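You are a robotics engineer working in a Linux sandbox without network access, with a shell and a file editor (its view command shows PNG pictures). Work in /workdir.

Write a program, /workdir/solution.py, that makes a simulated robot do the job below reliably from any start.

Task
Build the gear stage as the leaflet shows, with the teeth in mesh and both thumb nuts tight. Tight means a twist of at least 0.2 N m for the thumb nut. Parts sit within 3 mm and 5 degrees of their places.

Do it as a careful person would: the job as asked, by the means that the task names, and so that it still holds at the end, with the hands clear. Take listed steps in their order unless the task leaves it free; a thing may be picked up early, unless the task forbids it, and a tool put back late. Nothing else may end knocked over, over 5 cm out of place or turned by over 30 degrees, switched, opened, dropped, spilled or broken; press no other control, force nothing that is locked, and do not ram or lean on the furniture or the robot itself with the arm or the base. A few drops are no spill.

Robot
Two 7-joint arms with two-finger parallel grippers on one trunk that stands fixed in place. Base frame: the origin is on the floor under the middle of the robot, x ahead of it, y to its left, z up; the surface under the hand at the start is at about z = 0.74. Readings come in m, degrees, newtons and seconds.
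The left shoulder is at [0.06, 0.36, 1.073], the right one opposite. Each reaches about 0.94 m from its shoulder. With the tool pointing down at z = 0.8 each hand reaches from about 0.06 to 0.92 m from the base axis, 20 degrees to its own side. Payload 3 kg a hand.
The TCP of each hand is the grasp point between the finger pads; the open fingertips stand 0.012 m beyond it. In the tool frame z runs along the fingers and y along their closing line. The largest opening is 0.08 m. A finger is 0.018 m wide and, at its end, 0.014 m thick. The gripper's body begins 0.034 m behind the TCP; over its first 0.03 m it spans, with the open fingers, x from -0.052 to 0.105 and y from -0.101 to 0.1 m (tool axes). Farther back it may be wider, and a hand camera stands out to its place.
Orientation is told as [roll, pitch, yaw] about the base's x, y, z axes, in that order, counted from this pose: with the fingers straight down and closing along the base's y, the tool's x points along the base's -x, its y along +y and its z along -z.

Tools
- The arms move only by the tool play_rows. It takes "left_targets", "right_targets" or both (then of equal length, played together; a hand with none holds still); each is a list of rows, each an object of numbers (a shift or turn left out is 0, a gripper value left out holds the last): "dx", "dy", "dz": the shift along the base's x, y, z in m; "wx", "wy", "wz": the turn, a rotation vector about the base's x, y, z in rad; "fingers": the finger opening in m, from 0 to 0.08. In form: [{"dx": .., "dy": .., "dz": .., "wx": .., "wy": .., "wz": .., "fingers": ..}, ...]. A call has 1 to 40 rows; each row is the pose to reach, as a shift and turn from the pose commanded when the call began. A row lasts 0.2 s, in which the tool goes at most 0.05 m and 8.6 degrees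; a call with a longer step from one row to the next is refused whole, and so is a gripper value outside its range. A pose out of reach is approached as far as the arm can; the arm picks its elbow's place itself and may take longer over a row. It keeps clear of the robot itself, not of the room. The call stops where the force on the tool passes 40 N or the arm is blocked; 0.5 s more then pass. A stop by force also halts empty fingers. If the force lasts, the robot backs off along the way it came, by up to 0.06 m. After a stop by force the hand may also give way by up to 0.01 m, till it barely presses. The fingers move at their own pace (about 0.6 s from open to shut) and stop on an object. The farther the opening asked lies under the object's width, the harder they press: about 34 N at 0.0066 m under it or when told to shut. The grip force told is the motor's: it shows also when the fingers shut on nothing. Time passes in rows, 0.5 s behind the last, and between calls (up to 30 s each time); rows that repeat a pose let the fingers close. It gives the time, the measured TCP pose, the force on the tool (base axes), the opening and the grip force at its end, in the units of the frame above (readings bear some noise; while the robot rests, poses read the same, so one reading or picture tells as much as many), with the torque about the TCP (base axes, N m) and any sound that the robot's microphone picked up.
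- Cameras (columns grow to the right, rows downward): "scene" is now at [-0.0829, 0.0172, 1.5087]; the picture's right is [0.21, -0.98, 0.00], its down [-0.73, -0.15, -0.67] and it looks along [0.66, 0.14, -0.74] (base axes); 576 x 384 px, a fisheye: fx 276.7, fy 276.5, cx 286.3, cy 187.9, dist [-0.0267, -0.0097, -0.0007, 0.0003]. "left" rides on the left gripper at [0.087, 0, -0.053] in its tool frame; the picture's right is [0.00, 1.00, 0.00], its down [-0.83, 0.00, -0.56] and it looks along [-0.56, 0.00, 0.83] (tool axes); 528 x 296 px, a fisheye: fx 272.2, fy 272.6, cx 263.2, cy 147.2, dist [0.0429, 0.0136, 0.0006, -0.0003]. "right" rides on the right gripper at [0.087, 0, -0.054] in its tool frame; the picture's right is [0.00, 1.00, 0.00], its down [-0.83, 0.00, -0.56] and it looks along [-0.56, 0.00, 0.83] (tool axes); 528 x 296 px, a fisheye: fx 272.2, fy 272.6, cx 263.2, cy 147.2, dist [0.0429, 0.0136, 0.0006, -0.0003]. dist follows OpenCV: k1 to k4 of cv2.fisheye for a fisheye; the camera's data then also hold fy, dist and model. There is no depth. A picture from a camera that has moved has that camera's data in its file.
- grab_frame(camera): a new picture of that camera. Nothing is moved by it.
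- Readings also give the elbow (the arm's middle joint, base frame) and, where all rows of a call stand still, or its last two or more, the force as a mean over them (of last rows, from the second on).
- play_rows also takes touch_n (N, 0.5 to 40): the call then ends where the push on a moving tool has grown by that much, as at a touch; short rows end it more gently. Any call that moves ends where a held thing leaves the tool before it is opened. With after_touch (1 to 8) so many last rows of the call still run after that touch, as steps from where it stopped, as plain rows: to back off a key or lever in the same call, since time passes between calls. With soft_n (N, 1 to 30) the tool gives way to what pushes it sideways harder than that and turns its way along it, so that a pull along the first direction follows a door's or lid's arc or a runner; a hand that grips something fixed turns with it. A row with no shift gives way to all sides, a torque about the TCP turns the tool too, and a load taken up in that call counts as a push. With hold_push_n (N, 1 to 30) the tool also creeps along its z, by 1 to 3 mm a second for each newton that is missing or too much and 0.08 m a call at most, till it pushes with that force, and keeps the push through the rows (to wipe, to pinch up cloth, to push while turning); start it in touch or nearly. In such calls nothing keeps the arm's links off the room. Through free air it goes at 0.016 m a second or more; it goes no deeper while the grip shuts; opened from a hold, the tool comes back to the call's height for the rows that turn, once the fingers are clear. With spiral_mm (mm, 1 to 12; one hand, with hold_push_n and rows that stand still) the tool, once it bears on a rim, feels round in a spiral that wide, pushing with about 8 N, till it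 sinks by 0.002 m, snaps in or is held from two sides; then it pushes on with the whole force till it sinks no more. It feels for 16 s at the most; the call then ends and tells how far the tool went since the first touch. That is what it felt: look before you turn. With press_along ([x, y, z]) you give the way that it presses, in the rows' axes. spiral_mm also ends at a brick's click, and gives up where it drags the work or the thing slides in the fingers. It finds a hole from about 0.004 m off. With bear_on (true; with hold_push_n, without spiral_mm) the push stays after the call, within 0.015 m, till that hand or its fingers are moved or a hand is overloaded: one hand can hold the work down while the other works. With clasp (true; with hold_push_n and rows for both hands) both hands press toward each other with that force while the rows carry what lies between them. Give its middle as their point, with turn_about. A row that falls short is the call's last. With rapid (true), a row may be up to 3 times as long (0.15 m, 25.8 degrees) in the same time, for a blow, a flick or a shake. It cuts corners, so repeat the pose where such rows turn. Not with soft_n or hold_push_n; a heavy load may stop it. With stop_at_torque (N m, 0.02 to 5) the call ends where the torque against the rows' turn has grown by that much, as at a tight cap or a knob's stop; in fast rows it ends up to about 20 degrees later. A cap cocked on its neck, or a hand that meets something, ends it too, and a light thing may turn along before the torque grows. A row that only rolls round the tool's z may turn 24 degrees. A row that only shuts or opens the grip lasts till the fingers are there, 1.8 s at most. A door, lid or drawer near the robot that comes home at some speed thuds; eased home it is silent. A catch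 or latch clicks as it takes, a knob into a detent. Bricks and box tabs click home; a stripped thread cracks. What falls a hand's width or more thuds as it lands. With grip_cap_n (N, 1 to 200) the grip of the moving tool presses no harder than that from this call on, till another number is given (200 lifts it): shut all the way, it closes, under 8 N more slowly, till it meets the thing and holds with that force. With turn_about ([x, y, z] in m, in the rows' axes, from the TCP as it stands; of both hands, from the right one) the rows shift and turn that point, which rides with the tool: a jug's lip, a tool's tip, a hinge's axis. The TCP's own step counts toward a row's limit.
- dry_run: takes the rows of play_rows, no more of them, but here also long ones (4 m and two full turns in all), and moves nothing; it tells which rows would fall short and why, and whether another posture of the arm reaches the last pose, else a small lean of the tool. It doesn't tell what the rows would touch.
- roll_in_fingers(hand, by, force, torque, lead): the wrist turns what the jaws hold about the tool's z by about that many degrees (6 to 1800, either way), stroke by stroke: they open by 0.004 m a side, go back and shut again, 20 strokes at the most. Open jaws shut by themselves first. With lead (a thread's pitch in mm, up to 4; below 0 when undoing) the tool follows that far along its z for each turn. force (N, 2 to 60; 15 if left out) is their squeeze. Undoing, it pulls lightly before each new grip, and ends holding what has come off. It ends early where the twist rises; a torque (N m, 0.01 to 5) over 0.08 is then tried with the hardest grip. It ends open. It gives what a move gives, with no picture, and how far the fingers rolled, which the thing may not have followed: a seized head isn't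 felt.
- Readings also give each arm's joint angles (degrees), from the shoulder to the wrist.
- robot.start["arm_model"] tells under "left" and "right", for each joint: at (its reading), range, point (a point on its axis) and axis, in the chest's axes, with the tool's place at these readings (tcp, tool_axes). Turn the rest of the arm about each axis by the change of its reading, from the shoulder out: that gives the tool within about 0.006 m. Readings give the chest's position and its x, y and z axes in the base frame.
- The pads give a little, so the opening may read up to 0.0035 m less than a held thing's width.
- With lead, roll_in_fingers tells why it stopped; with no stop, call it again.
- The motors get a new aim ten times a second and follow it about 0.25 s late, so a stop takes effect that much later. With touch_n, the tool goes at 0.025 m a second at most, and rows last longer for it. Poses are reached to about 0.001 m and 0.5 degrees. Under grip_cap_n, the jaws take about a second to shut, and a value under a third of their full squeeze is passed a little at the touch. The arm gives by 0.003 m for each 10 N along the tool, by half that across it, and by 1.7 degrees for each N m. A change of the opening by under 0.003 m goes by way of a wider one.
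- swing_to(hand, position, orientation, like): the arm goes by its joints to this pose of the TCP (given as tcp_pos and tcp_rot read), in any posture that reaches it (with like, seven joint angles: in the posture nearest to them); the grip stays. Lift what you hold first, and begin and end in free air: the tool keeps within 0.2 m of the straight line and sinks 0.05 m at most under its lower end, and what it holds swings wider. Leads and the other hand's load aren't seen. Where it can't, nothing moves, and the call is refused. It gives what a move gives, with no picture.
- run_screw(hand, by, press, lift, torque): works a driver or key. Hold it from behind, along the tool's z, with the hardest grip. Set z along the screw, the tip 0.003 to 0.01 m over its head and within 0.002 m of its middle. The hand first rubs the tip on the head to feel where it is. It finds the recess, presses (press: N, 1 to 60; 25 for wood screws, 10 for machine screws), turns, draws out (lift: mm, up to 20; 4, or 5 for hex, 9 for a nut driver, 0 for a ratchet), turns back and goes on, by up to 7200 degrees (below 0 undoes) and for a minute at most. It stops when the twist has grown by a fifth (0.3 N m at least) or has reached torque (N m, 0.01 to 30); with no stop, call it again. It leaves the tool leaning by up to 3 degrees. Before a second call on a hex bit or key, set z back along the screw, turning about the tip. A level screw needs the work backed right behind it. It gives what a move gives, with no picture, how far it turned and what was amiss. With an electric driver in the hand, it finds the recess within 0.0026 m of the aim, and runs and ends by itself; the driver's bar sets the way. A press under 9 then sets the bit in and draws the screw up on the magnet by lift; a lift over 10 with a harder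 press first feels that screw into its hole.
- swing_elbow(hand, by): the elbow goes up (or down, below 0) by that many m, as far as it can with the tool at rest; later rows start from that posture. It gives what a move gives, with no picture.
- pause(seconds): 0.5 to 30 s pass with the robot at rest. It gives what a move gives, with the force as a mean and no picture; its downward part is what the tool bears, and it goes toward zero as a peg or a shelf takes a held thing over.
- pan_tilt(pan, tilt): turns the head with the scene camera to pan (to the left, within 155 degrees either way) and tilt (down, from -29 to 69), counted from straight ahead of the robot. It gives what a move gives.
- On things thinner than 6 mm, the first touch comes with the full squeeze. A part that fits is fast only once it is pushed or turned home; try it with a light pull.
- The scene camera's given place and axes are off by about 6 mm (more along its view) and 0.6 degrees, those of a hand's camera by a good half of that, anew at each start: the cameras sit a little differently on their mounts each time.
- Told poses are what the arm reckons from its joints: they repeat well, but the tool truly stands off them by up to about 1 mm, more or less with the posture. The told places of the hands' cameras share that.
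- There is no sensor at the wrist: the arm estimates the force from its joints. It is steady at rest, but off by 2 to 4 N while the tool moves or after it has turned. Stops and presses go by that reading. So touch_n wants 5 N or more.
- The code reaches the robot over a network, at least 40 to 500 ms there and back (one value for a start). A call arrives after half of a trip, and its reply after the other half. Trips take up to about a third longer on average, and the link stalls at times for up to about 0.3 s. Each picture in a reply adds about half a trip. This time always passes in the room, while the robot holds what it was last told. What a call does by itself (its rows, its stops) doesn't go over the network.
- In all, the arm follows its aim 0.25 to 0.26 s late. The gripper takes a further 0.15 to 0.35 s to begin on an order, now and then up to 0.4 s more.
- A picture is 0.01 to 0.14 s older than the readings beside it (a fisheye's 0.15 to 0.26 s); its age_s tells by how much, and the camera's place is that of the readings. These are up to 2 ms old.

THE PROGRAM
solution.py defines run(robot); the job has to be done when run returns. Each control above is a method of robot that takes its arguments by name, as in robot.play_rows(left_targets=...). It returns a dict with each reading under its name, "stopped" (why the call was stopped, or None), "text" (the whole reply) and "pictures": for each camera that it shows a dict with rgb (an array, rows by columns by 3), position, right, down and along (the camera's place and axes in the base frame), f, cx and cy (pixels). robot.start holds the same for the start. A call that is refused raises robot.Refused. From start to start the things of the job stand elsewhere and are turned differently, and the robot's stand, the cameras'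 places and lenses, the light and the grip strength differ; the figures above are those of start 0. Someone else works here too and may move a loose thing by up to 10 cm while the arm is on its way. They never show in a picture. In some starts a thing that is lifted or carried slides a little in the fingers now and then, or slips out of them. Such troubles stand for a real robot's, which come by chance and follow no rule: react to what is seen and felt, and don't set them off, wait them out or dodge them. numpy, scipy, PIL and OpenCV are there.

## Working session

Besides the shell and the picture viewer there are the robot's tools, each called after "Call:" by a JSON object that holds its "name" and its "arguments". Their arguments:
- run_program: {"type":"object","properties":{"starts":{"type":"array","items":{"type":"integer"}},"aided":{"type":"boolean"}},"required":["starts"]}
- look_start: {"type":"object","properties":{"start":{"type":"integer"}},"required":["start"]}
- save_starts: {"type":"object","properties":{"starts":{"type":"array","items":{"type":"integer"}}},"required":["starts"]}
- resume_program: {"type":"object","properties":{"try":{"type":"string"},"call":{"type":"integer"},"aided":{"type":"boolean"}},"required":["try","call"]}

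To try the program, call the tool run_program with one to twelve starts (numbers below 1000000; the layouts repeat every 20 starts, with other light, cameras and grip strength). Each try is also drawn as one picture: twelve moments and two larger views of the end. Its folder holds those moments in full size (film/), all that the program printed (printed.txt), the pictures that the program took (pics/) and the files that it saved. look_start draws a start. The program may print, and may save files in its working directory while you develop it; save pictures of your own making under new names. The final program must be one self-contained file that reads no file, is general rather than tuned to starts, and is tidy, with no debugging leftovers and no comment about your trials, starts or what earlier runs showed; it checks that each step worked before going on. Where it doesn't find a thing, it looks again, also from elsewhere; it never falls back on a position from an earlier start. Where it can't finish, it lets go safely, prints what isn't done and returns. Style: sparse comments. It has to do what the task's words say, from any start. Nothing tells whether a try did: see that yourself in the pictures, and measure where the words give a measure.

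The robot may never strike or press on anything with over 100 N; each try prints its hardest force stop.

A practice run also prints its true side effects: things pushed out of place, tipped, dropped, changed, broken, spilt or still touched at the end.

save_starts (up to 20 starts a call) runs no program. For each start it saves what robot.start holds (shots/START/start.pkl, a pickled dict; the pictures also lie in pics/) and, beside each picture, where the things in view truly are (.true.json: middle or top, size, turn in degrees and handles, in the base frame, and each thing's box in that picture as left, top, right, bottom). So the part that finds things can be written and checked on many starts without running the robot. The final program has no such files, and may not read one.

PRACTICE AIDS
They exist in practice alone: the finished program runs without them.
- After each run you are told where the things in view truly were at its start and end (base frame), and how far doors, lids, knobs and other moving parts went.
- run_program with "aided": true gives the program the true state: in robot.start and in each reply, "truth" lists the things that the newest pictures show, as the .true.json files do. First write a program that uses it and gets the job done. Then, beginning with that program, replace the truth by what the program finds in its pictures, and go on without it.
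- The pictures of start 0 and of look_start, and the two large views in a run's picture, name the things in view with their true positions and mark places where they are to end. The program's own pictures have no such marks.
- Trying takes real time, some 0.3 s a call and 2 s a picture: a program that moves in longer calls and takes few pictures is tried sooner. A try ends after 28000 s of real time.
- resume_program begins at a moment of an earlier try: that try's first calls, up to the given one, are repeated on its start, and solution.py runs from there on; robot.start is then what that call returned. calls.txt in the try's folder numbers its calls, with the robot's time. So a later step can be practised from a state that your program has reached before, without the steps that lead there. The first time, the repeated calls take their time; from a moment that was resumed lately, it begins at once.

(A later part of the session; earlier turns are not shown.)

```bash
cd /workdir; python3 -c "
import json,pickle
for s in range(20):
    T={}
    th=json.load(open(f'shots/{s}/pics/000_scene.true.json'))['things']
    st=pickle.load(open(f'shots/{s}/start.pkl','rb'))
    print('---',s,st['left_tcp_pos'],st['right_tcp_pos'],st['head pan, tilt'],st['chest position'],st['chest axes'][0])
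    for t in th: print('   ',t['name'],t['centre'],t['size'],t['yaw'],t['tilt'],t['foot_top_z'], 'B' if 'box' in t else '')
"
```

```text
--- 0 [0.5716, 0.3655, 1.0172] [0.51, -0.1077, 1.0411] [12.0, 47.8] [0.0, 0.0, 1.073] [1.0, -0.0004, 0.0]
    axle pin [0.54, 0.14, 0.778] [0.01, 0.01, 0.058] -90.0 0 [0.749, 0.807] 
    axle pin [0.54, 0.19, 0.778] [0.01, 0.01, 0.058] -90.0 0 [0.749, 0.807] 
    axle pin [0.54, 0.24, 0.778] [0.01, 0.01, 0.058] -90.0 0 [0.749, 0.807] 
    brass pinion [0.351, 0.28, 0.754] [0.032, 0.031, 0.01] 139.0 0 [0.749, 0.759] B
    double gear [0.421, 0.201, 0.759] [0.059, 0.059, 0.021] 89.0 0 [0.749, 0.77] B
    output gear [0.307, -0.209, 0.758] [0.059, 0.059, 0.021] -9.0 15 [0.739, 0.777] B
    short spacer [0.282, -0.028, 0.745] [0.018, 0.018, 0.011] 114.0 0 [0.74, 0.751] 
    short spacer [0.613, -0.109, 0.745] [0.018, 0.018, 0.011] -48.0 0 [0.74, 0.751] 
    long spacer [0.506, 0.152, 0.76] [0.018, 0.018, 0.022] -91.0 0 [0.749, 0.771] 
    bridge bar [0.535, -0.03, 0.765] [0.212, 0.028, 0.008] -90.0 0 [0.761, 0.769] B
    thumb nut [0.545, -0.168, 0.757] [0.026, 0.026, 0.016] 46.0 0 [0.749, 0.765] 
    thumb nut [0.46, -0.336, 0.757] [0.026, 0.026, 0.016] 81.0 0 [0.749, 0.765] B
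    gear plate [0.405, -0.03, 0.79] [0.216, 0.084, 0.083] -90.0 0 [0.749, 0.832] B
    gear kit board [0.455, -0.03, 0.754] [0.64, 0.28, 0.029] -90.0 0 [0.74, 0.769] B
    gear stage leaflet [0.737, -0.019, 0.873] [0.42, 0.193, 0.265] -90.0 0 [0.74, 1.005] B
--- 1 [0.4066, 0.058, 1.0672] [0.4302, -0.3488, 1.1004] [-8.3, 46.1] [-0.0, 0.0, 1.073] [1.0, 0.0, 0.0]
    axle pin [0.54, 0.09, 0.778] [0.01, 0.01, 0.058] -90.0 0 [0.749, 0.807] 
    axle pin [0.54, 0.14, 0.778] [0.01, 0.01, 0.058] -90.0 0 [0.749, 0.807] 
    axle pin [0.54, 0.19, 0.778] [0.01, 0.01, 0.058] -90.0 0 [0.749, 0.807] 
    brass pinion [0.581, -0.124, 0.754] [0.032, 0.031, 0.01] 164.0 0 [0.749, 0.759] 
    double gear [0.528, 0.335, 0.75] [0.059, 0.059, 0.021] 57.0 0 [0.74, 0.761] B
    output gear [0.311, -0.374, 0.759] [0.059, 0.059, 0.021] 25.0 17 [0.737, 0.78] B
    short spacer [0.645, -0.318, 0.745] [0.018, 0.018, 0.011] -13.0 0 [0.74, 0.751] 
    short spacer [0.543, 0.055, 0.754] [0.018, 0.018, 0.011] 39.0 0 [0.749, 0.76] 
    long spacer [0.446, 0.083, 0.76] [0.018, 0.018, 0.022] -54.0 0 [0.749, 0.771] 
    bridge bar [0.535, -0.08, 0.765] [0.212, 0.028, 0.008] -90.0 0 [0.761, 0.769] B
    thumb nut [0.54, -0.221, 0.757] [0.026, 0.026, 0.016] -172.0 0 [0.749, 0.765] 
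    thumb nut [0.281, -0.128, 0.748] [0.026, 0.026, 0.016] -47.0 0 [0.74, 0.756] B
    gear plate [0.405, -0.08, 0.79] [0.216, 0.084, 0.083] -90.0 0 [0.749, 0.832] B
    gear kit board [0.455, -0.08, 0.754] [0.64, 0.28, 0.029] -90.0 0 [0.74, 0.769] B
    gear stage leaflet [0.739, -0.045, 0.873] [0.42, 0.193, 0.265] -87.0 0 [0.74, 1.005] B
--- 2 [0.491, 0.1689, 1.0037] [0.4717, -0.272, 1.0207] [9.1, 57.2] [-0.0001, 0.0, 1.0731] [1.0, -0.0004, 0.0]
    axle pin [0.69, 0.19, 0.778] [0.01, 0.01, 0.058] -90.0 0 [0.749, 0.807] 
    axle pin [0.69, 0.24, 0.778] [0.01, 0.01, 0.058] -90.0 0 [0.749, 0.807] 
    axle pin [0.69, 0.29, 0.778] [0.01, 0.01, 0.058] -90.0 0 [0.749, 0.807] 
    brass pinion [0.748, -0.056, 0.753] [0.032, 0.031, 0.01] -104.0 35 [0.738, 0.768] 
    double gear [0.612, 0.286, 0.759] [0.059, 0.059, 0.021] 33.0 0 [0.749, 0.77] B
    output gear [0.482, -0.211, 0.759] [0.059, 0.059, 0.021] -40.0 0 [0.749, 0.77] B
    short spacer [0.62, -0.291, 0.754] [0.018, 0.018, 0.011] 81.0 0 [0.749, 0.76] 
    short spacer [0.468, -0.005, 0.754] [0.018, 0.018, 0.011] -24.0 0 [0.749, 0.76] 
    long spacer [0.735, 0.336, 0.76] [0.018, 0.018, 0.022] -17.0 0 [0.749, 0.771] 
    bridge bar [0.685, 0.02, 0.765] [0.212, 0.028, 0.008] -90.0 0 [0.761, 0.769] B
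    thumb nut [0.741, -0.179, 0.757] [0.026, 0.026, 0.016] 175.0 0 [0.749, 0.765] 
    thumb nut [0.456, -0.093, 0.752] [0.026, 0.026, 0.016] -95.0 51 [0.734, 0.769] 
    gear plate [0.555, 0.02, 0.79] [0.216, 0.084, 0.083] -90.0 0 [0.749, 0.832] B
    gear kit board [0.605, 0.02, 0.754] [0.64, 0.28, 0.029] -90.0 0 [0.74, 0.769] B
--- 3 [0.6641, 0.1518, 1.0038] [0.4844, -0.4166, 0.9949] [7.5, 55.1] [-0.0001, -0.0001, 1.0731] [1.0, 0.0, 0.0]
    axle pin [0.59, 0.04, 0.778] [0.01, 0.01, 0.058] -90.0 0 [0.749, 0.807] 
    axle pin [0.59, 0.09, 0.778] [0.01, 0.01, 0.058] -90.0 0 [0.749, 0.807] 
    axle pin [0.59, 0.14, 0.778] [0.01, 0.01, 0.058] -90.0 0 [0.749, 0.807] 
    brass pinion [0.538, -0.07, 0.754] [0.032, 0.031, 0.01] 70.0 0 [0.749, 0.759] 
    double gear [0.555, 0.215, 0.755] [0.059, 0.059, 0.021] 137.0 10 [0.738, 0.773] B
    output gear [0.575, -0.314, 0.759] [0.059, 0.059, 0.021] 100.0 0 [0.749, 0.77] B
    short spacer [0.635, -0.319, 0.754] [0.018, 0.018, 0.011] -40.0 0 [0.749, 0.76] 
    short spacer [0.397, -0.405, 0.754] [0.018, 0.018, 0.011] 159.0 0 [0.749, 0.76] 
    long spacer [0.366, -0.088, 0.76] [0.018, 0.018, 0.022] -169.0 0 [0.749, 0.771] 
    bridge bar [0.585, -0.13, 0.765] [0.212, 0.028, 0.008] -90.0 0 [0.761, 0.769] B
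    thumb nut [0.332, -0.22, 0.748] [0.026, 0.026, 0.016] 153.0 0 [0.74, 0.756] B
    thumb nut [0.655, -0.119, 0.75] [0.026, 0.026, 0.016] 172.0 13 [0.739, 0.761] 
    gear plate [0.455, -0.13, 0.79] [0.216, 0.084, 0.083] -90.0 0 [0.749, 0.832] B
    gear kit board [0.505, -0.13, 0.754] [0.64, 0.28, 0.029] -90.0 0 [0.74, 0.769] B
    gear stage leaflet [0.799, -0.175, 0.873] [0.42, 0.193, 0.265] -87.0 0 [0.74, 1.005] B
--- 4 [0.5419, 0.1171, 1.0613] [0.4766, -0.3985, 1.0765] [-14.1, 55.9] [0.0001, -0.0002, 1.073] [1.0, 0.0, 0.0]
    axle pin [0.54, 0.09, 0.778] [0.01, 0.01, 0.058] -90.0 0 [0.749, 0.807] 
    axle pin [0.54, 0.14, 0.778] [0.01, 0.01, 0.058] -90.0 0 [0.749, 0.807] 
    axle pin [0.54, 0.19, 0.778] [0.01, 0.01, 0.058] -90.0 0 [0.749, 0.807] 
    brass pinion [0.432, -0.242, 0.754] [0.032, 0.031, 0.01] -80.0 0 [0.749, 0.759] B
    double gear [0.448, 0.251, 0.757] [0.059, 0.059, 0.021] 164.0 14 [0.738, 0.776] B
    output gear [0.48, -0.418, 0.756] [0.059, 0.059, 0.021] -19.0 11 [0.738, 0.774] B
    short spacer [0.285, -0.128, 0.745] [0.018, 0.018, 0.011] 63.0 0 [0.74, 0.751] 
    short spacer [0.492, -0.181, 0.754] [0.018, 0.018, 0.011] 102.0 0 [0.749, 0.76] 
    long spacer [0.627, 0.183, 0.751] [0.018, 0.018, 0.022] 68.0 0 [0.74, 0.762] 
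    bridge bar [0.535, -0.08, 0.765] [0.212, 0.028, 0.008] -90.0 0 [0.761, 0.769] B
    thumb nut [0.327, -0.177, 0.757] [0.026, 0.026, 0.016] -179.0 0 [0.749, 0.765] B
    thumb nut [0.572, -0.22, 0.757] [0.026, 0.026, 0.016] -7.0 0 [0.749, 0.765] 
    gear kit board [0.455, -0.08, 0.754] [0.64, 0.28, 0.029] -90.0 0 [0.74, 0.769] B
    gear plate [0.405, -0.08, 0.79] [0.216, 0.084, 0.083] -90.0 0 [0.749, 0.832] B
    gear stage leaflet [0.725, -0.202, 0.873] [0.42, 0.193, 0.265] -88.0 0 [0.74, 1.005] B
--- 5 [0.5042, 0.366, 1.0464] [0.6471, -0.1052, 1.0737] [-6.1, 57.2] [0.0, 0.0002, 1.073] [1.0, 0.0, 0.0]
    axle pin [0.54, 0.19, 0.778] [0.01, 0.01, 0.058] -90.0 0 [0.749, 0.807] 
    axle pin [0.54, 0.24, 0.778] [0.01, 0.01, 0.058] -90.0 0 [0.749, 0.807] 
    axle pin [0.54, 0.29, 0.778] [0.01, 0.01, 0.058] -90.0 0 [0.749, 0.807] 
    brass pinion [0.691, 0.282, 0.745] [0.032, 0.031, 0.01] 111.0 0 [0.74, 0.75] 
    double gear [0.42, 0.305, 0.759] [0.059, 0.059, 0.021] -116.0 0 [0.749, 0.77] B
    output gear [0.577, -0.291, 0.759] [0.059, 0.059, 0.021] -151.0 0 [0.749, 0.77] B
    short spacer [0.482, -0.127, 0.754] [0.018, 0.018, 0.011] -135.0 0 [0.749, 0.76] 
    short spacer [0.489, 0.158, 0.754] [0.018, 0.018, 0.011] 113.0 0 [0.749, 0.76] 
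    long spacer [0.33, 0.31, 0.76] [0.018, 0.018, 0.022] -99.0 0 [0.749, 0.771] 
    bridge bar [0.535, 0.02, 0.765] [0.212, 0.028, 0.008] -90.0 0 [0.761, 0.769] B
    thumb nut [0.322, -0.189, 0.757] [0.026, 0.026, 0.016] 77.0 0 [0.749, 0.765] B
    thumb nut [0.568, -0.138, 0.757] [0.026, 0.026, 0.016] 127.0 0 [0.749, 0.765] 
    gear stage leaflet [0.758, 0.014, 0.873] [0.42, 0.193, 0.265] -78.0 0 [0.74, 1.005] B
    gear kit board [0.455, 0.02, 0.754] [0.64, 0.28, 0.029] -90.0 0 [0.74, 0.769] B
    gear plate [0.405, 0.02, 0.79] [0.216, 0.084, 0.083] -90.0 0 [0.749, 0.832] B
--- 6 [0.6199, 0.2026, 1.0662] [0.6252, -0.2325, 1.0852] [-18.5, 44.8] [0.0, 0.0, 1.0729] [1.0, -0.0004, 0.0]
    axle pin [0.59, 0.04, 0.778] [0.01, 0.01, 0.058] -90.0 0 [0.749, 0.807] 
    axle pin [0.59, 0.09, 0.778] [0.01, 0.01, 0.058] -90.0 0 [0.749, 0.807] 
    axle pin [0.59, 0.14, 0.778] [0.01, 0.01, 0.058] -90.0 0 [0.749, 0.807] 
    brass pinion [0.42, 0.193, 0.753] [0.032, 0.031, 0.01] 136.0 34 [0.736, 0.769] B
    double gear [0.669, 0.169, 0.755] [0.059, 0.059, 0.021] -41.0 10 [0.738, 0.773] B
    output gear [0.478, -0.364, 0.759] [0.059, 0.059, 0.021] -46.0 0 [0.749, 0.77] B
    short spacer [0.386, -0.063, 0.754] [0.018, 0.018, 0.011] 54.0 0 [0.749, 0.76] 
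    short spacer [0.539, -0.234, 0.754] [0.018, 0.018, 0.011] 158.0 0 [0.749, 0.76] 
    long spacer [0.674, -0.028, 0.748] [0.018, 0.018, 0.022] -91.0 90 [0.737, 0.76] 
    bridge bar [0.585, -0.13, 0.765] [0.212, 0.028, 0.008] -90.0 0 [0.761, 0.769] B
    thumb nut [0.637, -0.35, 0.757] [0.026, 0.026, 0.016] -7.0 0 [0.749, 0.765] 
    thumb nut [0.354, -0.267, 0.75] [0.026, 0.026, 0.016] 46.0 12 [0.738, 0.762] B
    gear stage leaflet [0.821, -0.133, 0.873] [0.42, 0.193, 0.265] -83.0 0 [0.74, 1.005] B
    gear kit board [0.505, -0.13, 0.754] [0.64, 0.28, 0.029] -90.0 0 [0.74, 0.769] B
    gear plate [0.455, -0.13, 0.79] [0.216, 0.084, 0.083] -90.0 0 [0.749, 0.832] B
--- 7 [0.4789, 0.2985, 0.9928] [0.6302, -0.1952, 1.0548] [-1.0, 46.5] [-0.0, 0.0001, 1.073] [1.0, -0.0004, 0.0]
    axle pin [0.59, 0.19, 0.778] [0.01, 0.01, 0.058] -90.0 0 [0.749, 0.807] 
    axle pin [0.59, 0.24, 0.778] [0.01, 0.01, 0.058] -90.0 0 [0.749, 0.807] 
    axle pin [0.59, 0.29, 0.778] [0.01, 0.01, 0.058] -90.0 0 [0.749, 0.807] 
    brass pinion [0.632, 0.146, 0.754] [0.032, 0.031, 0.01] -170.0 0 [0.749, 0.759] 
    double gear [0.445, 0.228, 0.759] [0.059, 0.059, 0.021] -56.0 0 [0.749, 0.77] B
    output gear [0.404, -0.245, 0.759] [0.059, 0.059, 0.021] -144.0 0 [0.749, 0.77] B
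    short spacer [0.523, -0.051, 0.754] [0.018, 0.018, 0.011] -176.0 0 [0.749, 0.76] 
    short spacer [0.545, 0.18, 0.754] [0.018, 0.018, 0.011] 55.0 0 [0.749, 0.76] 
    long spacer [0.566, 0.352, 0.751] [0.018, 0.018, 0.022] 140.0 0 [0.74, 0.762] 
    bridge bar [0.585, 0.02, 0.765] [0.212, 0.028, 0.008] -90.0 0 [0.761, 0.769] B
    thumb nut [0.59, -0.308, 0.752] [0.026, 0.026, 0.016] 66.0 53 [0.734, 0.769] 
    thumb nut [0.328, -0.12, 0.748] [0.026, 0.026, 0.016] -114.0 0 [0.74, 0.756] B
    gear stage leaflet [0.798, -0.051, 0.873] [0.42, 0.193, 0.265] -85.0 0 [0.74, 1.005] B
    gear plate [0.455, 0.02, 0.79] [0.216, 0.084, 0.083] -90.0 0 [0.749, 0.832] B
    gear kit board [0.505, 0.02, 0.754] [0.64, 0.28, 0.029] -90.0 0 [0.74, 0.769] B
--- 8 [0.5747, 0.2697, 1.0318] [0.5431, -0.2349, 1.09] [-27.1, 62.4] [0.0001, 0.0001, 1.0728] [1.0, 0.0, 0.0]
    axle pin [0.64, 0.09, 0.778] [0.01, 0.01, 0.058] -90.0 0 [0.749, 0.807] 
    axle pin [0.64, 0.14, 0.778] [0.01, 0.01, 0.058] -90.0 0 [0.749, 0.807] 
    axle pin [0.64, 0.19, 0.778] [0.01, 0.01, 0.058] -90.0 0 [0.749, 0.807] 
    brass pinion [0.389, 0.048, 0.745] [0.032, 0.031, 0.01] 30.0 0 [0.74, 0.75] B
    double gear [0.466, 0.193, 0.759] [0.059, 0.059, 0.021] 45.0 0 [0.749, 0.77] B
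    output gear [0.396, -0.346, 0.756] [0.059, 0.059, 0.021] -55.0 11 [0.738, 0.774] B
    short spacer [0.376, -0.061, 0.745] [0.018, 0.018, 0.011] 153.0 0 [0.74, 0.751] 
    short spacer [0.512, -0.372, 0.754] [0.018, 0.018, 0.011] 147.0 0 [0.749, 0.76] 
    long spacer [0.596, 0.041, 0.76] [0.018, 0.018, 0.022] -84.0 0 [0.749, 0.771] 
    bridge bar [0.635, -0.08, 0.765] [0.212, 0.028, 0.008] -90.0 0 [0.761, 0.769] B
    thumb nut [0.705, -0.059, 0.75] [0.026, 0.026, 0.016] -79.0 13 [0.739, 0.761] 
    thumb nut [0.547, -0.301, 0.757] [0.026, 0.026, 0.016] 122.0 0 [0.749, 0.765] 
    gear plate [0.505, -0.08, 0.79] [0.216, 0.084, 0.083] -90.0 0 [0.749, 0.832] B
    gear kit board [0.555, -0.08, 0.754] [0.64, 0.28, 0.029] -90.0 0 [0.74, 0.769] B
    gear stage leaflet [0.875, -0.141, 0.873] [0.42, 0.193, 0.265] -98.0 0 [0.74, 1.005] B
--- 9 [0.5223, 0.224, 1.0901] [0.6049, -0.2799, 1.0624] [-11.3, 51.4] [0.0001, -0.0, 1.0727] [1.0, -0.0004, 0.0]
    axle pin [0.54, 0.19, 0.778] [0.01, 0.01, 0.058] -90.0 0 [0.749, 0.807] 
    axle pin [0.54, 0.24, 0.778] [0.01, 0.01, 0.058] -90.0 0 [0.749, 0.807] 
    axle pin [0.54, 0.29, 0.778] [0.01, 0.01, 0.058] -90.0 0 [0.749, 0.807] 
    brass pinion [0.29, 0.152, 0.745] [0.032, 0.031, 0.01] -64.0 0 [0.74, 0.75] B
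    double gear [0.685, 0.266, 0.75] [0.059, 0.059, 0.021] 10.0 0 [0.74, 0.761] B
    output gear [0.361, -0.229, 0.759] [0.059, 0.059, 0.021] 69.0 0 [0.749, 0.77] B
    short spacer [0.569, -0.257, 0.754] [0.018, 0.018, 0.011] -14.0 0 [0.749, 0.76] 
    short spacer [0.494, -0.297, 0.754] [0.018, 0.018, 0.011] -117.0 0 [0.749, 0.76] 
    long spacer [0.275, -0.124, 0.751] [0.018, 0.018, 0.022] -93.0 0 [0.74, 0.762] 
    bridge bar [0.535, 0.02, 0.765] [0.212, 0.028, 0.008] -90.0 0 [0.761, 0.769] B
    thumb nut [0.333, -0.042, 0.757] [0.026, 0.026, 0.016] 151.0 0 [0.749, 0.765] B
    thumb nut [0.494, -0.345, 0.748] [0.026, 0.026, 0.016] -167.0 0 [0.74, 0.756] 
    gear stage leaflet [0.775, -0.021, 0.873] [0.42, 0.193, 0.265] -99.0 0 [0.74, 1.005] B
    gear kit board [0.455, 0.02, 0.754] [0.64, 0.28, 0.029] -90.0 0 [0.74, 0.769] B
    gear plate [0.405, 0.02, 0.79] [0.216, 0.084, 0.083] -90.0 0 [0.749, 0.832] B
--- 10 [0.5325, 0.1147, 1.0314] [0.4832, -0.3221, 1.0422] [16.1, 57.7] [0.0001, -0.0001, 1.0729] [1.0, -0.0004, 0.0]
    axle pin [0.54, 0.09, 0.778] [0.01, 0.01, 0.058] -90.0 0 [0.749, 0.807] 
    axle pin [0.54, 0.14, 0.778] [0.01, 0.01, 0.058] -90.0 0 [0.749, 0.807] 
    axle pin [0.54, 0.19, 0.778] [0.01, 0.01, 0.058] -90.0 0 [0.749, 0.807] 
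    brass pinion [0.488, -0.244, 0.754] [0.032, 0.031, 0.01] -44.0 0 [0.749, 0.759] B
    double gear [0.307, 0.118, 0.758] [0.059, 0.059, 0.021] -104.0 15 [0.738, 0.777] B
    output gear [0.464, -0.367, 0.759] [0.059, 0.059, 0.021] -172.0 0 [0.749, 0.77] B
    short spacer [0.318, -0.075, 0.754] [0.018, 0.018, 0.011] 116.0 0 [0.749, 0.76] 
    short spacer [0.336, -0.38, 0.754] [0.018, 0.018, 0.011] -132.0 0 [0.749, 0.76] 
    long spacer [0.579, -0.073, 0.76] [0.018, 0.018, 0.022] -77.0 0 [0.749, 0.771] 
    bridge bar [0.535, -0.08, 0.765] [0.212, 0.028, 0.008] -90.0 0 [0.761, 0.769] B
    thumb nut [0.58, -0.288, 0.757] [0.026, 0.026, 0.016] 167.0 0 [0.749, 0.765] 
    thumb nut [0.57, -0.383, 0.757] [0.026, 0.026, 0.016] -136.0 0 [0.749, 0.765] B
    gear kit board [0.455, -0.08, 0.754] [0.64, 0.28, 0.029] -90.0 0 [0.74, 0.769] B
    gear plate [0.405, -0.08, 0.79] [0.216, 0.084, 0.083] -90.0 0 [0.749, 0.832] B
    gear stage leaflet [0.759, -0.078, 0.873] [0.42, 0.193, 0.265] -89.0 0 [0.74, 1.005] B
--- 11 [0.478, 0.2332, 1.0707] [0.5301, -0.2101, 1.0494] [-6.0, 40.5] [-0.0, -0.0, 1.0731] [1.0, -0.0004, 0.0]
    axle pin [0.69, 0.19, 0.778] [0.01, 0.01, 0.058] -90.0 0 [0.749, 0.807] 
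    axle pin [0.69, 0.24, 0.778] [0.01, 0.01, 0.058] -90.0 0 [0.749, 0.807] 
    axle pin [0.69, 0.29, 0.778] [0.01, 0.01, 0.058] -90.0 0 [0.749, 0.807] 
    brass pinion [0.621, 0.333, 0.754] [0.032, 0.031, 0.01] 25.0 0 [0.749, 0.759] B
    double gear [0.468, 0.051, 0.759] [0.059, 0.059, 0.021] 86.0 0 [0.749, 0.77] B
    output gear [0.679, -0.151, 0.759] [0.059, 0.059, 0.021] -56.0 0 [0.749, 0.77] B
    short spacer [0.607, -0.285, 0.754] [0.018, 0.018, 0.011] 23.0 0 [0.749, 0.76] 
    short spacer [0.436, -0.045, 0.745] [0.018, 0.018, 0.011] -91.0 0 [0.74, 0.751] 
    long spacer [0.765, -0.035, 0.748] [0.018, 0.018, 0.022] -90.0 90 [0.737, 0.76] 
    bridge bar [0.685, 0.02, 0.765] [0.212, 0.028, 0.008] -90.0 0 [0.761, 0.769] B
    thumb nut [0.701, -0.24, 0.757] [0.026, 0.026, 0.016] 91.0 0 [0.749, 0.765] 
    thumb nut [0.564, -0.339, 0.748] [0.026, 0.026, 0.016] -149.0 0 [0.74, 0.756] 
    gear plate [0.555, 0.02, 0.79] [0.216, 0.084, 0.083] -90.0 0 [0.749, 0.832] B
    gear kit board [0.605, 0.02, 0.754] [0.64, 0.28, 0.029] -90.0 0 [0.74, 0.769] B
--- 12 [0.5895, 0.169, 1.0712] [0.509, -0.3025, 1.0163] [-23.5, 45.3] [-0.0002, 0.0001, 1.0729] [1.0, 0.0, 0.0]
    axle pin [0.54, 0.19, 0.778] [0.01, 0.01, 0.058] -90.0 0 [0.749, 0.807] 
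    axle pin [0.54, 0.24, 0.778] [0.01, 0.01, 0.058] -90.0 0 [0.749, 0.807] 
    axle pin [0.54, 0.29, 0.778] [0.01, 0.01, 0.058] -90.0 0 [0.749, 0.807] 
    brass pinion [0.325, -0.041, 0.754] [0.032, 0.031, 0.01] -9.0 0 [0.749, 0.759] B
    double gear [0.375, 0.227, 0.759] [0.059, 0.059, 0.021] 148.0 0 [0.749, 0.77] B
    output gear [0.527, -0.298, 0.759] [0.059, 0.059, 0.021] -17.0 0 [0.749, 0.77] B
    short spacer [0.406, -0.354, 0.745] [0.018, 0.018, 0.011] 38.0 0 [0.74, 0.751] 
    short spacer [0.275, -0.221, 0.745] [0.018, 0.018, 0.011] 168.0 0 [0.74, 0.751] 
    long spacer [0.505, 0.209, 0.76] [0.018, 0.018, 0.022] 15.0 0 [0.749, 0.771] 
    bridge bar [0.535, 0.02, 0.765] [0.212, 0.028, 0.008] -90.0 0 [0.761, 0.769] B
    thumb nut [0.305, -0.118, 0.75] [0.026, 0.026, 0.016] 53.0 13 [0.738, 0.761] B
    thumb nut [0.532, -0.173, 0.757] [0.026, 0.026, 0.016] -156.0 0 [0.749, 0.765] 
    gear stage leaflet [0.772, -0.032, 0.873] [0.42, 0.193, 0.265] -84.0 0 [0.74, 1.005] B
    gear kit board [0.455, 0.02, 0.754] [0.64, 0.28, 0.029] -90.0 0 [0.74, 0.769] B
    gear plate [0.405, 0.02, 0.79] [0.216, 0.084, 0.083] -90.0 0 [0.749, 0.832] B
--- 13 [0.5486, 0.2801, 1.0531] [0.5244, -0.1994, 1.0668] [-9.8, 50.4] [0.0001, -0.0, 1.073] [1.0, 0.0, 0.0]
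    axle pin [0.64, 0.09, 0.778] [0.01, 0.01, 0.058] -90.0 0 [0.749, 0.807] 
    axle pin [0.64, 0.14, 0.778] [0.01, 0.01, 0.058] -90.0 0 [0.749, 0.807] 
    axle pin [0.64, 0.19, 0.778] [0.01, 0.01, 0.058] -90.0 0 [0.749, 0.807] 
    brass pinion [0.649, 0.248, 0.751] [0.032, 0.031, 0.01] -179.0 25 [0.74, 0.762] 
    double gear [0.484, 0.25, 0.757] [0.059, 0.059, 0.021] -62.0 14 [0.738, 0.777] B
    output gear [0.549, -0.474, 0.75] [0.059, 0.059, 0.021] -113.0 0 [0.74, 0.761] B
    short spacer [0.594, -0.202, 0.754] [0.018, 0.018, 0.011] 166.0 0 [0.749, 0.76] 
    short spacer [0.434, -0.082, 0.754] [0.018, 0.018, 0.011] 179.0 0 [0.749, 0.76] 
    long spacer [0.388, -0.095, 0.751] [0.018, 0.018, 0.022] -14.0 0 [0.74, 0.762] 
    bridge bar [0.635, -0.08, 0.765] [0.212, 0.028, 0.008] -90.0 0 [0.761, 0.769] B
    thumb nut [0.688, -0.375, 0.757] [0.026, 0.026, 0.016] 170.0 0 [0.749, 0.765] 
    thumb nut [0.524, -0.265, 0.757] [0.026, 0.026, 0.016] -123.0 0 [0.749, 0.765] 
    gear plate [0.505, -0.08, 0.79] [0.216, 0.084, 0.083] -90.0 0 [0.749, 0.832] B
    gear kit board [0.555, -0.08, 0.754] [0.64, 0.28, 0.029] -90.0 0 [0.74, 0.769] B
    gear stage leaflet [0.852, -0.177, 0.873] [0.42, 0.193, 0.265] -91.0 0 [0.74, 1.005] B
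--- 14 [0.518, 0.0904, 1.0155] [0.4909, -0.3518, 0.9993] [-7.1, 51.2] [0.0, -0.0001, 1.073] [1.0, 0.0, 0.0]
    axle pin [0.54, 0.14, 0.778] [0.01, 0.01, 0.058] -90.0 0 [0.749, 0.807] 
    axle pin [0.54, 0.19, 0.778] [0.01, 0.01, 0.058] -90.0 0 [0.749, 0.807] 
    axle pin [0.54, 0.24, 0.778] [0.01, 0.01, 0.058] -90.0 0 [0.749, 0.807] 
    brass pinion [0.464, -0.205, 0.754] [0.032, 0.031, 0.01] 115.0 0 [0.749, 0.759] B
    double gear [0.298, 0.089, 0.756] [0.059, 0.059, 0.021] 118.0 11 [0.738, 0.775] B
    output gear [0.442, -0.369, 0.756] [0.059, 0.059, 0.021] -46.0 11 [0.738, 0.774] B
    short spacer [0.317, -0.185, 0.754] [0.018, 0.018, 0.011] 66.0 0 [0.749, 0.76] 
    short spacer [0.587, -0.128, 0.754] [0.018, 0.018, 0.011] -44.0 0 [0.749, 0.76] 
    long spacer [0.419, 0.322, 0.751] [0.018, 0.018, 0.022] -85.0 0 [0.74, 0.762] 
    bridge bar [0.535, -0.03, 0.765] [0.212, 0.028, 0.008] -90.0 0 [0.761, 0.769] B
    thumb nut [0.591, -0.328, 0.757] [0.026, 0.026, 0.016] 125.0 0 [0.749, 0.765] 
    thumb nut [0.316, -0.014, 0.757] [0.026, 0.026, 0.016] 28.0 0 [0.749, 0.765] B
    gear kit board [0.455, -0.03, 0.754] [0.64, 0.28, 0.029] -90.0 0 [0.74, 0.769] B
    gear plate [0.405, -0.03, 0.79] [0.216, 0.084, 0.083] -90.0 0 [0.749, 0.832] B
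    gear stage leaflet [0.777, 0.014, 0.873] [0.42, 0.193, 0.265] -106.0 0 [0.74, 1.005] B
--- 15 [0.4793, 0.0754, 1.0507] [0.521, -0.4089, 1.0318] [-27.0, 65.9] [0.0, -0.0001, 1.0728] [1.0, 0.0, 0.0]
    axle pin [0.54, 0.09, 0.778] [0.01, 0.01, 0.058] -90.0 0 [0.749, 0.807] 
    axle pin [0.54, 0.14, 0.778] [0.01, 0.01, 0.058] -90.0 0 [0.749, 0.807] 
    axle pin [0.54, 0.19, 0.778] [0.01, 0.01, 0.058] -90.0 0 [0.749, 0.807] 
    brass pinion [0.504, -0.163, 0.754] [0.032, 0.031, 0.01] 110.0 0 [0.749, 0.759] B
    double gear [0.709, 0.231, 0.75] [0.059, 0.059, 0.021] 153.0 0 [0.74, 0.761] B
    output gear [0.3, -0.257, 0.756] [0.059, 0.059, 0.021] -16.0 12 [0.739, 0.774] B
    short spacer [0.611, -0.32, 0.748] [0.018, 0.018, 0.011] 86.0 90 [0.737, 0.76] 
    short spacer [0.618, -0.148, 0.745] [0.018, 0.018, 0.011] -152.0 0 [0.74, 0.751] 
    long spacer [0.306, -0.08, 0.751] [0.018, 0.018, 0.022] -7.0 0 [0.74, 0.762] 
    bridge bar [0.535, -0.08, 0.765] [0.212, 0.028, 0.008] -90.0 0 [0.761, 0.769] B
    thumb nut [0.38, -0.399, 0.757] [0.026, 0.026, 0.016] -126.0 0 [0.749, 0.765] 
    thumb nut [0.581, -0.415, 0.753] [0.026, 0.026, 0.016] 17.0 90 [0.734, 0.771] 
    gear plate [0.405, -0.08, 0.79] [0.216, 0.084, 0.083] -90.0 0 [0.749, 0.832] B
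    gear kit board [0.455, -0.08, 0.754] [0.64, 0.28, 0.029] -90.0 0 [0.74, 0.769] B
    gear stage leaflet [0.774, -0.121, 0.873] [0.42, 0.193, 0.265] -91.0 0 [0.74, 1.005] B
--- 16 [0.5491, 0.3629, 0.9969] [0.5749, -0.1758, 1.0539] [29.0, 45.7] [0.0, -0.0, 1.0728] [1.0, -0.0004, 0.0]
    axle pin [0.64, 0.29, 0.778] [0.01, 0.01, 0.058] -90.0 0 [0.749, 0.807] 
    axle pin [0.64, 0.34, 0.778] [0.01, 0.01, 0.058] -90.0 0 [0.749, 0.807] 
    axle pin [0.64, 0.39, 0.778] [0.01, 0.01, 0.058] -90.0 0 [0.749, 0.807] 
    brass pinion [0.431, 0.039, 0.754] [0.032, 0.031, 0.01] -71.0 0 [0.749, 0.759] B
    double gear [0.411, 0.425, 0.759] [0.059, 0.059, 0.021] -155.0 17 [0.737, 0.78] B
    output gear [0.407, 0.133, 0.758] [0.059, 0.059, 0.021] -68.0 15 [0.738, 0.778] B
    short spacer [0.423, -0.213, 0.745] [0.018, 0.018, 0.011] -80.0 0 [0.74, 0.751] 
    short spacer [0.649, -0.237, 0.745] [0.018, 0.018, 0.011] 173.0 0 [0.74, 0.751] 
    long spacer [0.393, 0.356, 0.751] [0.018, 0.018, 0.022] -41.0 0 [0.74, 0.762] 
    bridge bar [0.635, 0.12, 0.765] [0.212, 0.028, 0.008] -90.0 0 [0.761, 0.769] B
    thumb nut [0.423, -0.074, 0.757] [0.026, 0.026, 0.016] -32.0 0 [0.749, 0.765] B
    thumb nut [0.483, -0.208, 0.752] [0.026, 0.026, 0.016] 99.0 51 [0.736, 0.768] B
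    gear plate [0.505, 0.12, 0.79] [0.216, 0.084, 0.083] -90.0 0 [0.749, 0.832] B
    gear kit board [0.555, 0.12, 0.754] [0.64, 0.28, 0.029] -90.0 0 [0.74, 0.769] B
--- 17 [0.4281, 0.2961, 1.0943] [0.4074, -0.0548, 1.0631] [9.7, 55.3] [0.0002, 0.0001, 1.073] [1.0, 0.0, 0.0]
    axle pin [0.59, 0.19, 0.778] [0.01, 0.01, 0.058] -90.0 0 [0.749, 0.807] 
    axle pin [0.59, 0.24, 0.778] [0.01, 0.01, 0.058] -90.0 0 [0.749, 0.807] 
    axle pin [0.59, 0.29, 0.778] [0.01, 0.01, 0.058] -90.0 0 [0.749, 0.807] 
    brass pinion [0.573, 0.387, 0.745] [0.032, 0.031, 0.01] 37.0 0 [0.74, 0.75] B
    double gear [0.506, 0.276, 0.759] [0.059, 0.059, 0.021] 60.0 0 [0.749, 0.77] B
    output gear [0.615, -0.288, 0.759] [0.059, 0.059, 0.021] 85.0 0 [0.749, 0.77] B
    short spacer [0.326, -0.125, 0.745] [0.018, 0.018, 0.011] -105.0 0 [0.74, 0.751] 
    short spacer [0.631, 0.148, 0.754] [0.018, 0.018, 0.011] -85.0 0 [0.749, 0.76] 
    long spacer [0.659, 0.312, 0.751] [0.018, 0.018, 0.022] -147.0 0 [0.74, 0.762] 
    bridge bar [0.585, 0.02, 0.765] [0.212, 0.028, 0.008] -90.0 0 [0.761, 0.769] B
    thumb nut [0.466, -0.191, 0.757] [0.026, 0.026, 0.016] -36.0 0 [0.749, 0.765] B
    thumb nut [0.539, -0.06, 0.757] [0.026, 0.026, 0.016] -65.0 0 [0.749, 0.765] 
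    gear plate [0.455, 0.02, 0.79] [0.216, 0.084, 0.083] -90.0 0 [0.749, 0.832] B
    gear kit board [0.505, 0.02, 0.754] [0.64, 0.28, 0.029] -90.0 0 [0.74, 0.769] B
--- 18 [0.5911, 0.3204, 0.9913] [0.5007, -0.1507, 1.043] [12.9, 46.0] [0.0, -0.0001, 1.0729] [1.0, -0.0004, 0.0]
    axle pin [0.64, 0.19, 0.778] [0.01, 0.01, 0.058] -90.0 0 [0.749, 0.807] 
    axle pin [0.64, 0.24, 0.778] [0.01, 0.01, 0.058] -90.0 0 [0.749, 0.807] 
    axle pin [0.64, 0.29, 0.778] [0.01, 0.01, 0.058] -90.0 0 [0.749, 0.807] 
    brass pinion [0.671, 0.095, 0.754] [0.032, 0.031, 0.01] 127.0 0 [0.749, 0.759] 
    double gear [0.411, 0.298, 0.759] [0.059, 0.059, 0.021] 47.0 17 [0.736, 0.781] B
    output gear [0.477, -0.267, 0.759] [0.059, 0.059, 0.021] -117.0 0 [0.749, 0.77] B
    short spacer [0.387, -0.15, 0.745] [0.018, 0.018, 0.011] 59.0 0 [0.74, 0.751] 
    short spacer [0.404, 0.021, 0.745] [0.018, 0.018, 0.011] 70.0 0 [0.74, 0.751] 
    long spacer [0.437, 0.13, 0.76] [0.018, 0.018, 0.022] 146.0 0 [0.749, 0.771] 
    bridge bar [0.635, 0.02, 0.765] [0.212, 0.028, 0.008] -90.0 0 [0.761, 0.769] B
    thumb nut [0.582, 0.122, 0.757] [0.026, 0.026, 0.016] 8.0 0 [0.749, 0.765] 
    thumb nut [0.64, -0.245, 0.757] [0.026, 0.026, 0.016] -158.0 0 [0.749, 0.765] 
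    gear plate [0.505, 0.02, 0.79] [0.216, 0.084, 0.083] -90.0 0 [0.749, 0.832] B
    gear kit board [0.555, 0.02, 0.754] [0.64, 0.28, 0.029] -90.0 0 [0.74, 0.769] B
    gear stage leaflet [0.85, -0.089, 0.873] [0.42, 0.193, 0.265] -91.0 0 [0.74, 1.005] B
--- 19 [0.5253, 0.1578, 1.0161] [0.4454, -0.2736, 1.0179] [-2.5, 50.8] [0.0001, 0.0001, 1.0731] [1.0, -0.0004, 0.0]
    axle pin [0.69, 0.04, 0.778] [0.01, 0.01, 0.058] -90.0 0 [0.749, 0.807] 
    axle pin [0.69, 0.09, 0.778] [0.01, 0.01, 0.058] -90.0 0 [0.749, 0.807] 
    axle pin [0.69, 0.14, 0.778] [0.01, 0.01, 0.058] -90.0 0 [0.749, 0.807] 
    brass pinion [0.476, -0.039, 0.754] [0.032, 0.031, 0.01] -89.0 0 [0.749, 0.759] B
    double gear [0.539, 0.197, 0.758] [0.059, 0.059, 0.021] 37.0 15 [0.737, 0.779] B
    output gear [0.652, -0.443, 0.759] [0.059, 0.059, 0.021] 3.0 0 [0.749, 0.77] B
    short spacer [0.765, -0.346, 0.745] [0.018, 0.018, 0.011] -104.0 0 [0.74, 0.751] 
    short spacer [0.657, -0.367, 0.754] [0.018, 0.018, 0.011] -86.0 0 [0.749, 0.76] 
    long spacer [0.468, 0.106, 0.76] [0.018, 0.018, 0.022] -141.0 0 [0.749, 0.771] 
    bridge bar [0.685, -0.13, 0.765] [0.212, 0.028, 0.008] -90.0 0 [0.761, 0.769] B
    thumb nut [0.633, -0.262, 0.757] [0.026, 0.026, 0.016] 132.0 0 [0.749, 0.765] 
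    thumb nut [0.432, -0.252, 0.748] [0.026, 0.026, 0.016] 178.0 0 [0.74, 0.756] 
    gear plate [0.555, -0.13, 0.79] [0.216, 0.084, 0.083] -90.0 0 [0.749, 0.832] B
    gear kit board [0.605, -0.13, 0.754] [0.64, 0.28, 0.029] -90.0 0 [0.74, 0.769] B
```

```bash
cd /workdir; mkdir -p tmp; python3 -c "
from PIL import Image
import pickle
for k in range(2):
  W=Image.new('RGB',(576*3,384*4))
  for i in range(10):
    s=k*10+i
    st=pickle.load(open(f'shots/{s}/start.pkl','rb'))
    im=Image.fromarray(st['pictures']['scene']['rgb']).crop((144,110,432,302)).resize((576,384),Image.BICUBIC)
    W.paste(im,((i%3)*576,(i//3)*384))
  W.save(f'tmp/sc{k}.png')
"
```

```text
(no output)
```

View /workdir/tmp/sc0.png

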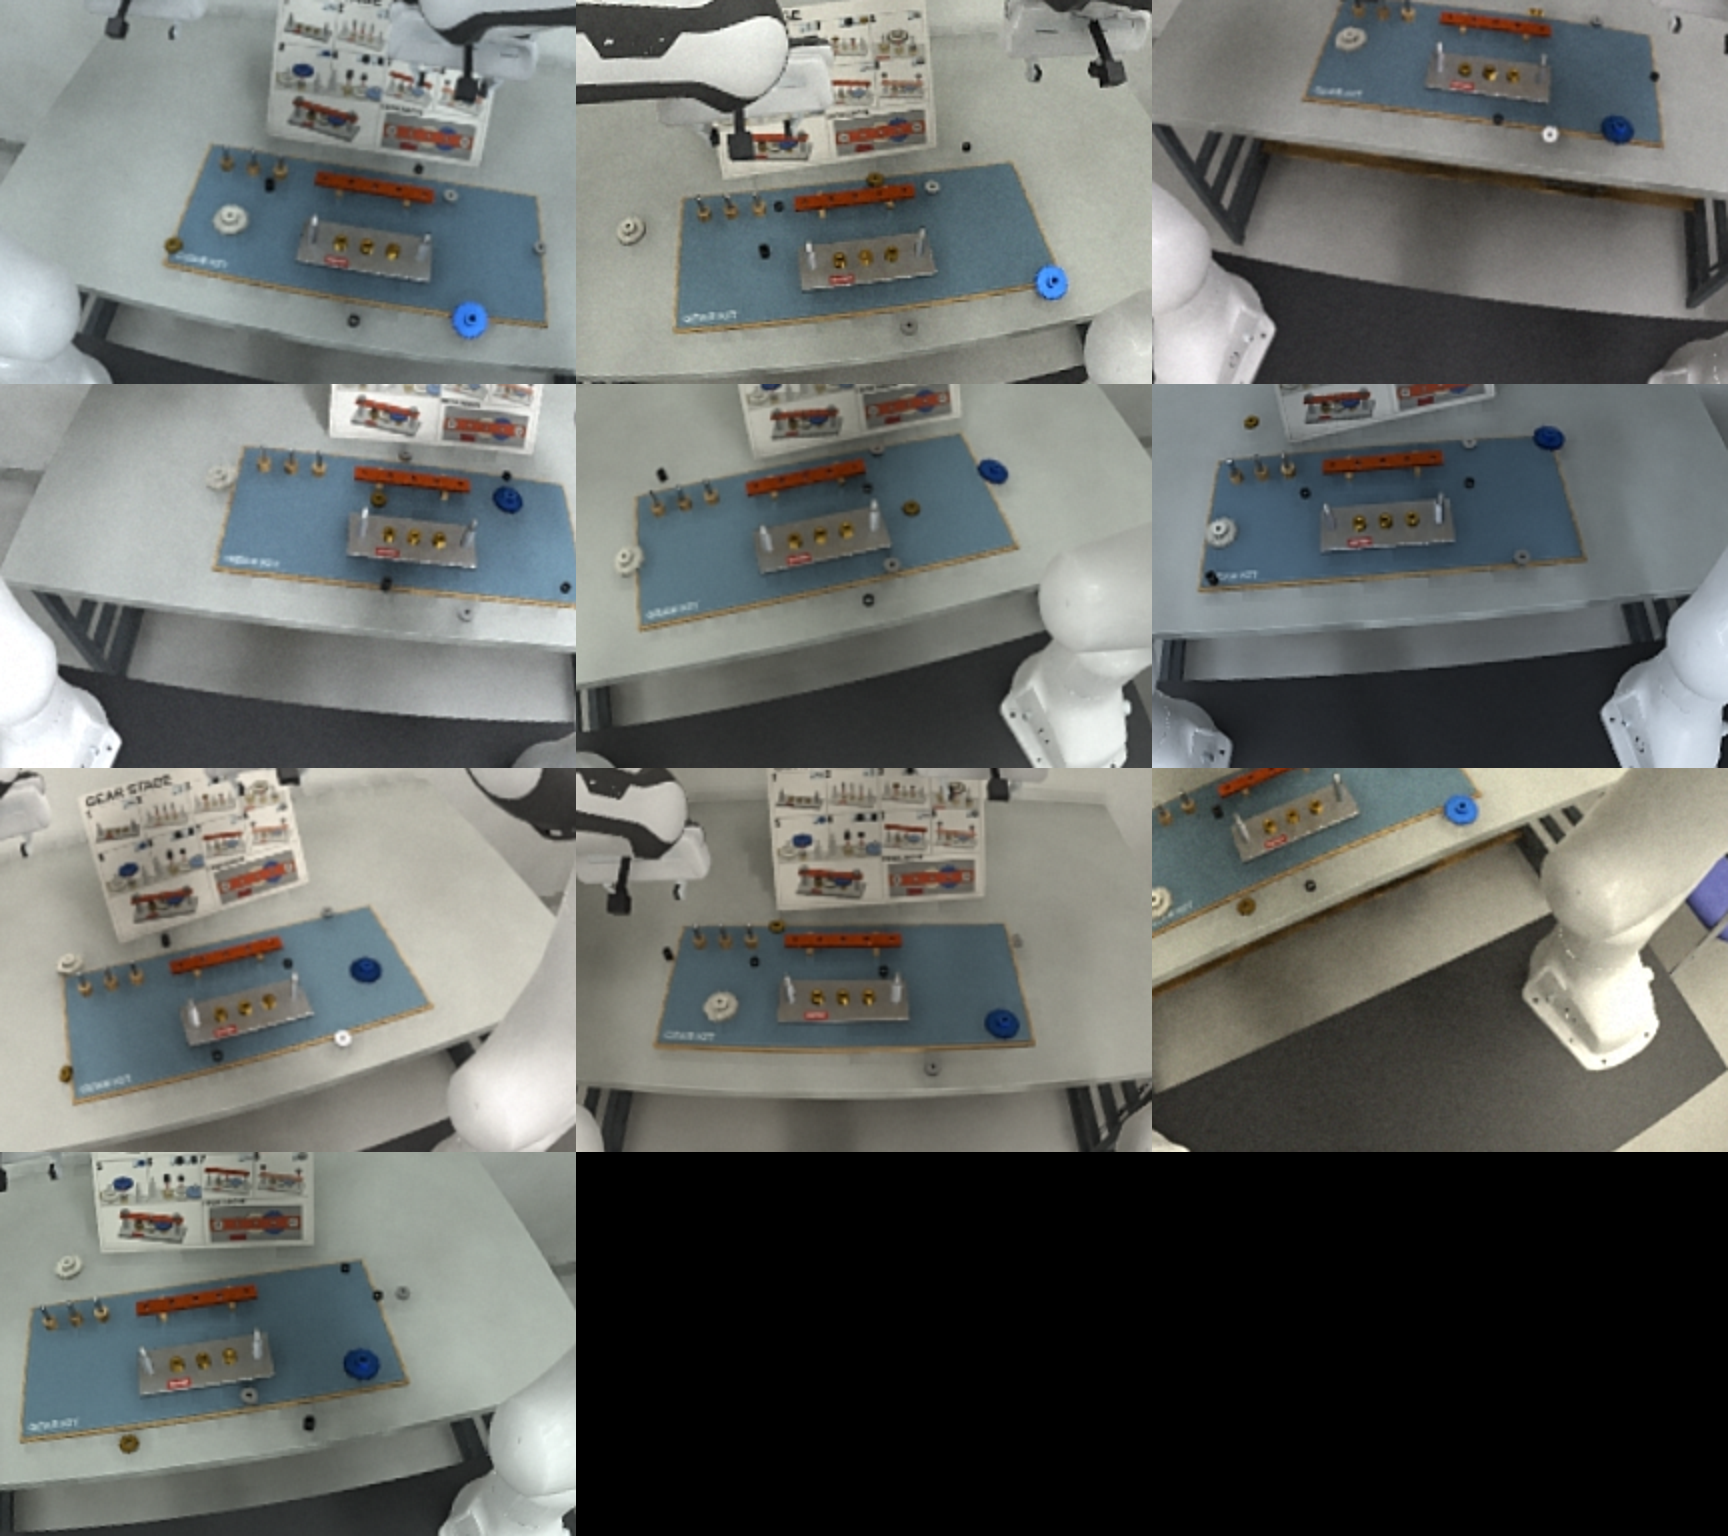

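```bash
cd /workdir; cat > lib0.py <<'EOF'
import numpy as np, cv2, pickle
from scipy.spatial.transform import Rotation as Rot
R0=np.diag([-1.,1.,-1.])
def rot(rpy): return Rot.from_euler('xyz',rpy,degrees=True).as_matrix()@R0
class Bot:
    def __init__(s,robot):
        s.r=robot; s.last=robot.start; s.n=0; s.log=[]
    def pose(s,h): return np.array(s.last[h+'_tcp_pos']),rot(s.last[h+'_tcp_rot'])
    def go(s,h,p,R=None,fingers=None,step=0.04,hold=1,**kw):
        p0,Ra=s.pose(h)
        if R is None: R=Ra
        d=np.array(p)-p0; w=Rot.from_matrix(R@Ra.T).as_rotvec()
        n=int(max(1,np.ceil(np.linalg.norm(d)/step),np.ceil(np.degrees(np.linalg.norm(w))/8)))
        rows=[]
        for i in list(range(1,n+1))+[n]*hold:
            f=i/n
            r=dict(zip(('dx','dy','dz','wx','wy','wz'),[float(v) for v in np.r_[d*f,w*f]]))
            if fingers is not None: r['fingers']=fingers
            rows.append(r)
        s.last=s.r.play_rows(**{h+'_targets':rows},**kw)
        print('go',h,np.round(p,4),'->',s.last[h+'_tcp_pos'],s.last[h+'_tcp_rot'],s.last['stopped'],s.last['t'],list(s.last.get('pictures',{})))
        return s.last
    def snap(s,c,name):
        r=s.r.grab_frame(camera=c)
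        p=r['pictures'][c]
        s.log.append((name,c,p,{k:v for k,v in r.items() if k!='pictures'},{k:v for k,v in s.last.items() if k!='pictures'}))
        cv2.imwrite(name+'.png',p['rgb'][::-1,::-1,::-1] if c!='scene' else p['rgb'][...,::-1])
        return p
    def save(s): pickle.dump(s.log,open('log.pkl','wb'))
EOF
cat lib0.py > solution.py; cat >> solution.py <<'EOF'
def campose(cam,R): return np.array(cam)-R@np.array([0.087,0,-0.054])
def run(robot):
    b=Bot(robot)
    R=rot([0,-28,0])
    b.go('right',campose([0.46,-0.02,1.02],R),R); print(b.last['text']); b.snap('right','leaf_all')
    print(b.log[-1][3])
    k=0
    for z,x in ((1.02,0.61),(0.955,0.57),(0.89,0.535)):
        for y in (0.085,-0.125):
            b.go('right',campose([x,y,z],R),R); b.snap('right','leaf%d'%k); k+=1
    b.go('right',[0.45,-0.1,1.0],rot([0,0,0]))
    R=rot([0,0,0])
    for i,p in enumerate(([0.405,-0.03,0.88],[0.405,0.03,0.85],[0.53,0.19,0.85],[0.53,-0.03,0.85],[0.53,-0.168,0.80],[0.42,0.2,0.85],[0.307,-0.209,0.85])):
        b.go('right',[p[0],p[1],0.9],R)
        b.go('right',p,R); b.snap('right','part%d'%i)
        b.go('right',[p[0],p[1],0.9],R)
    b.save()
EOF
```

```text
(no output)
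```

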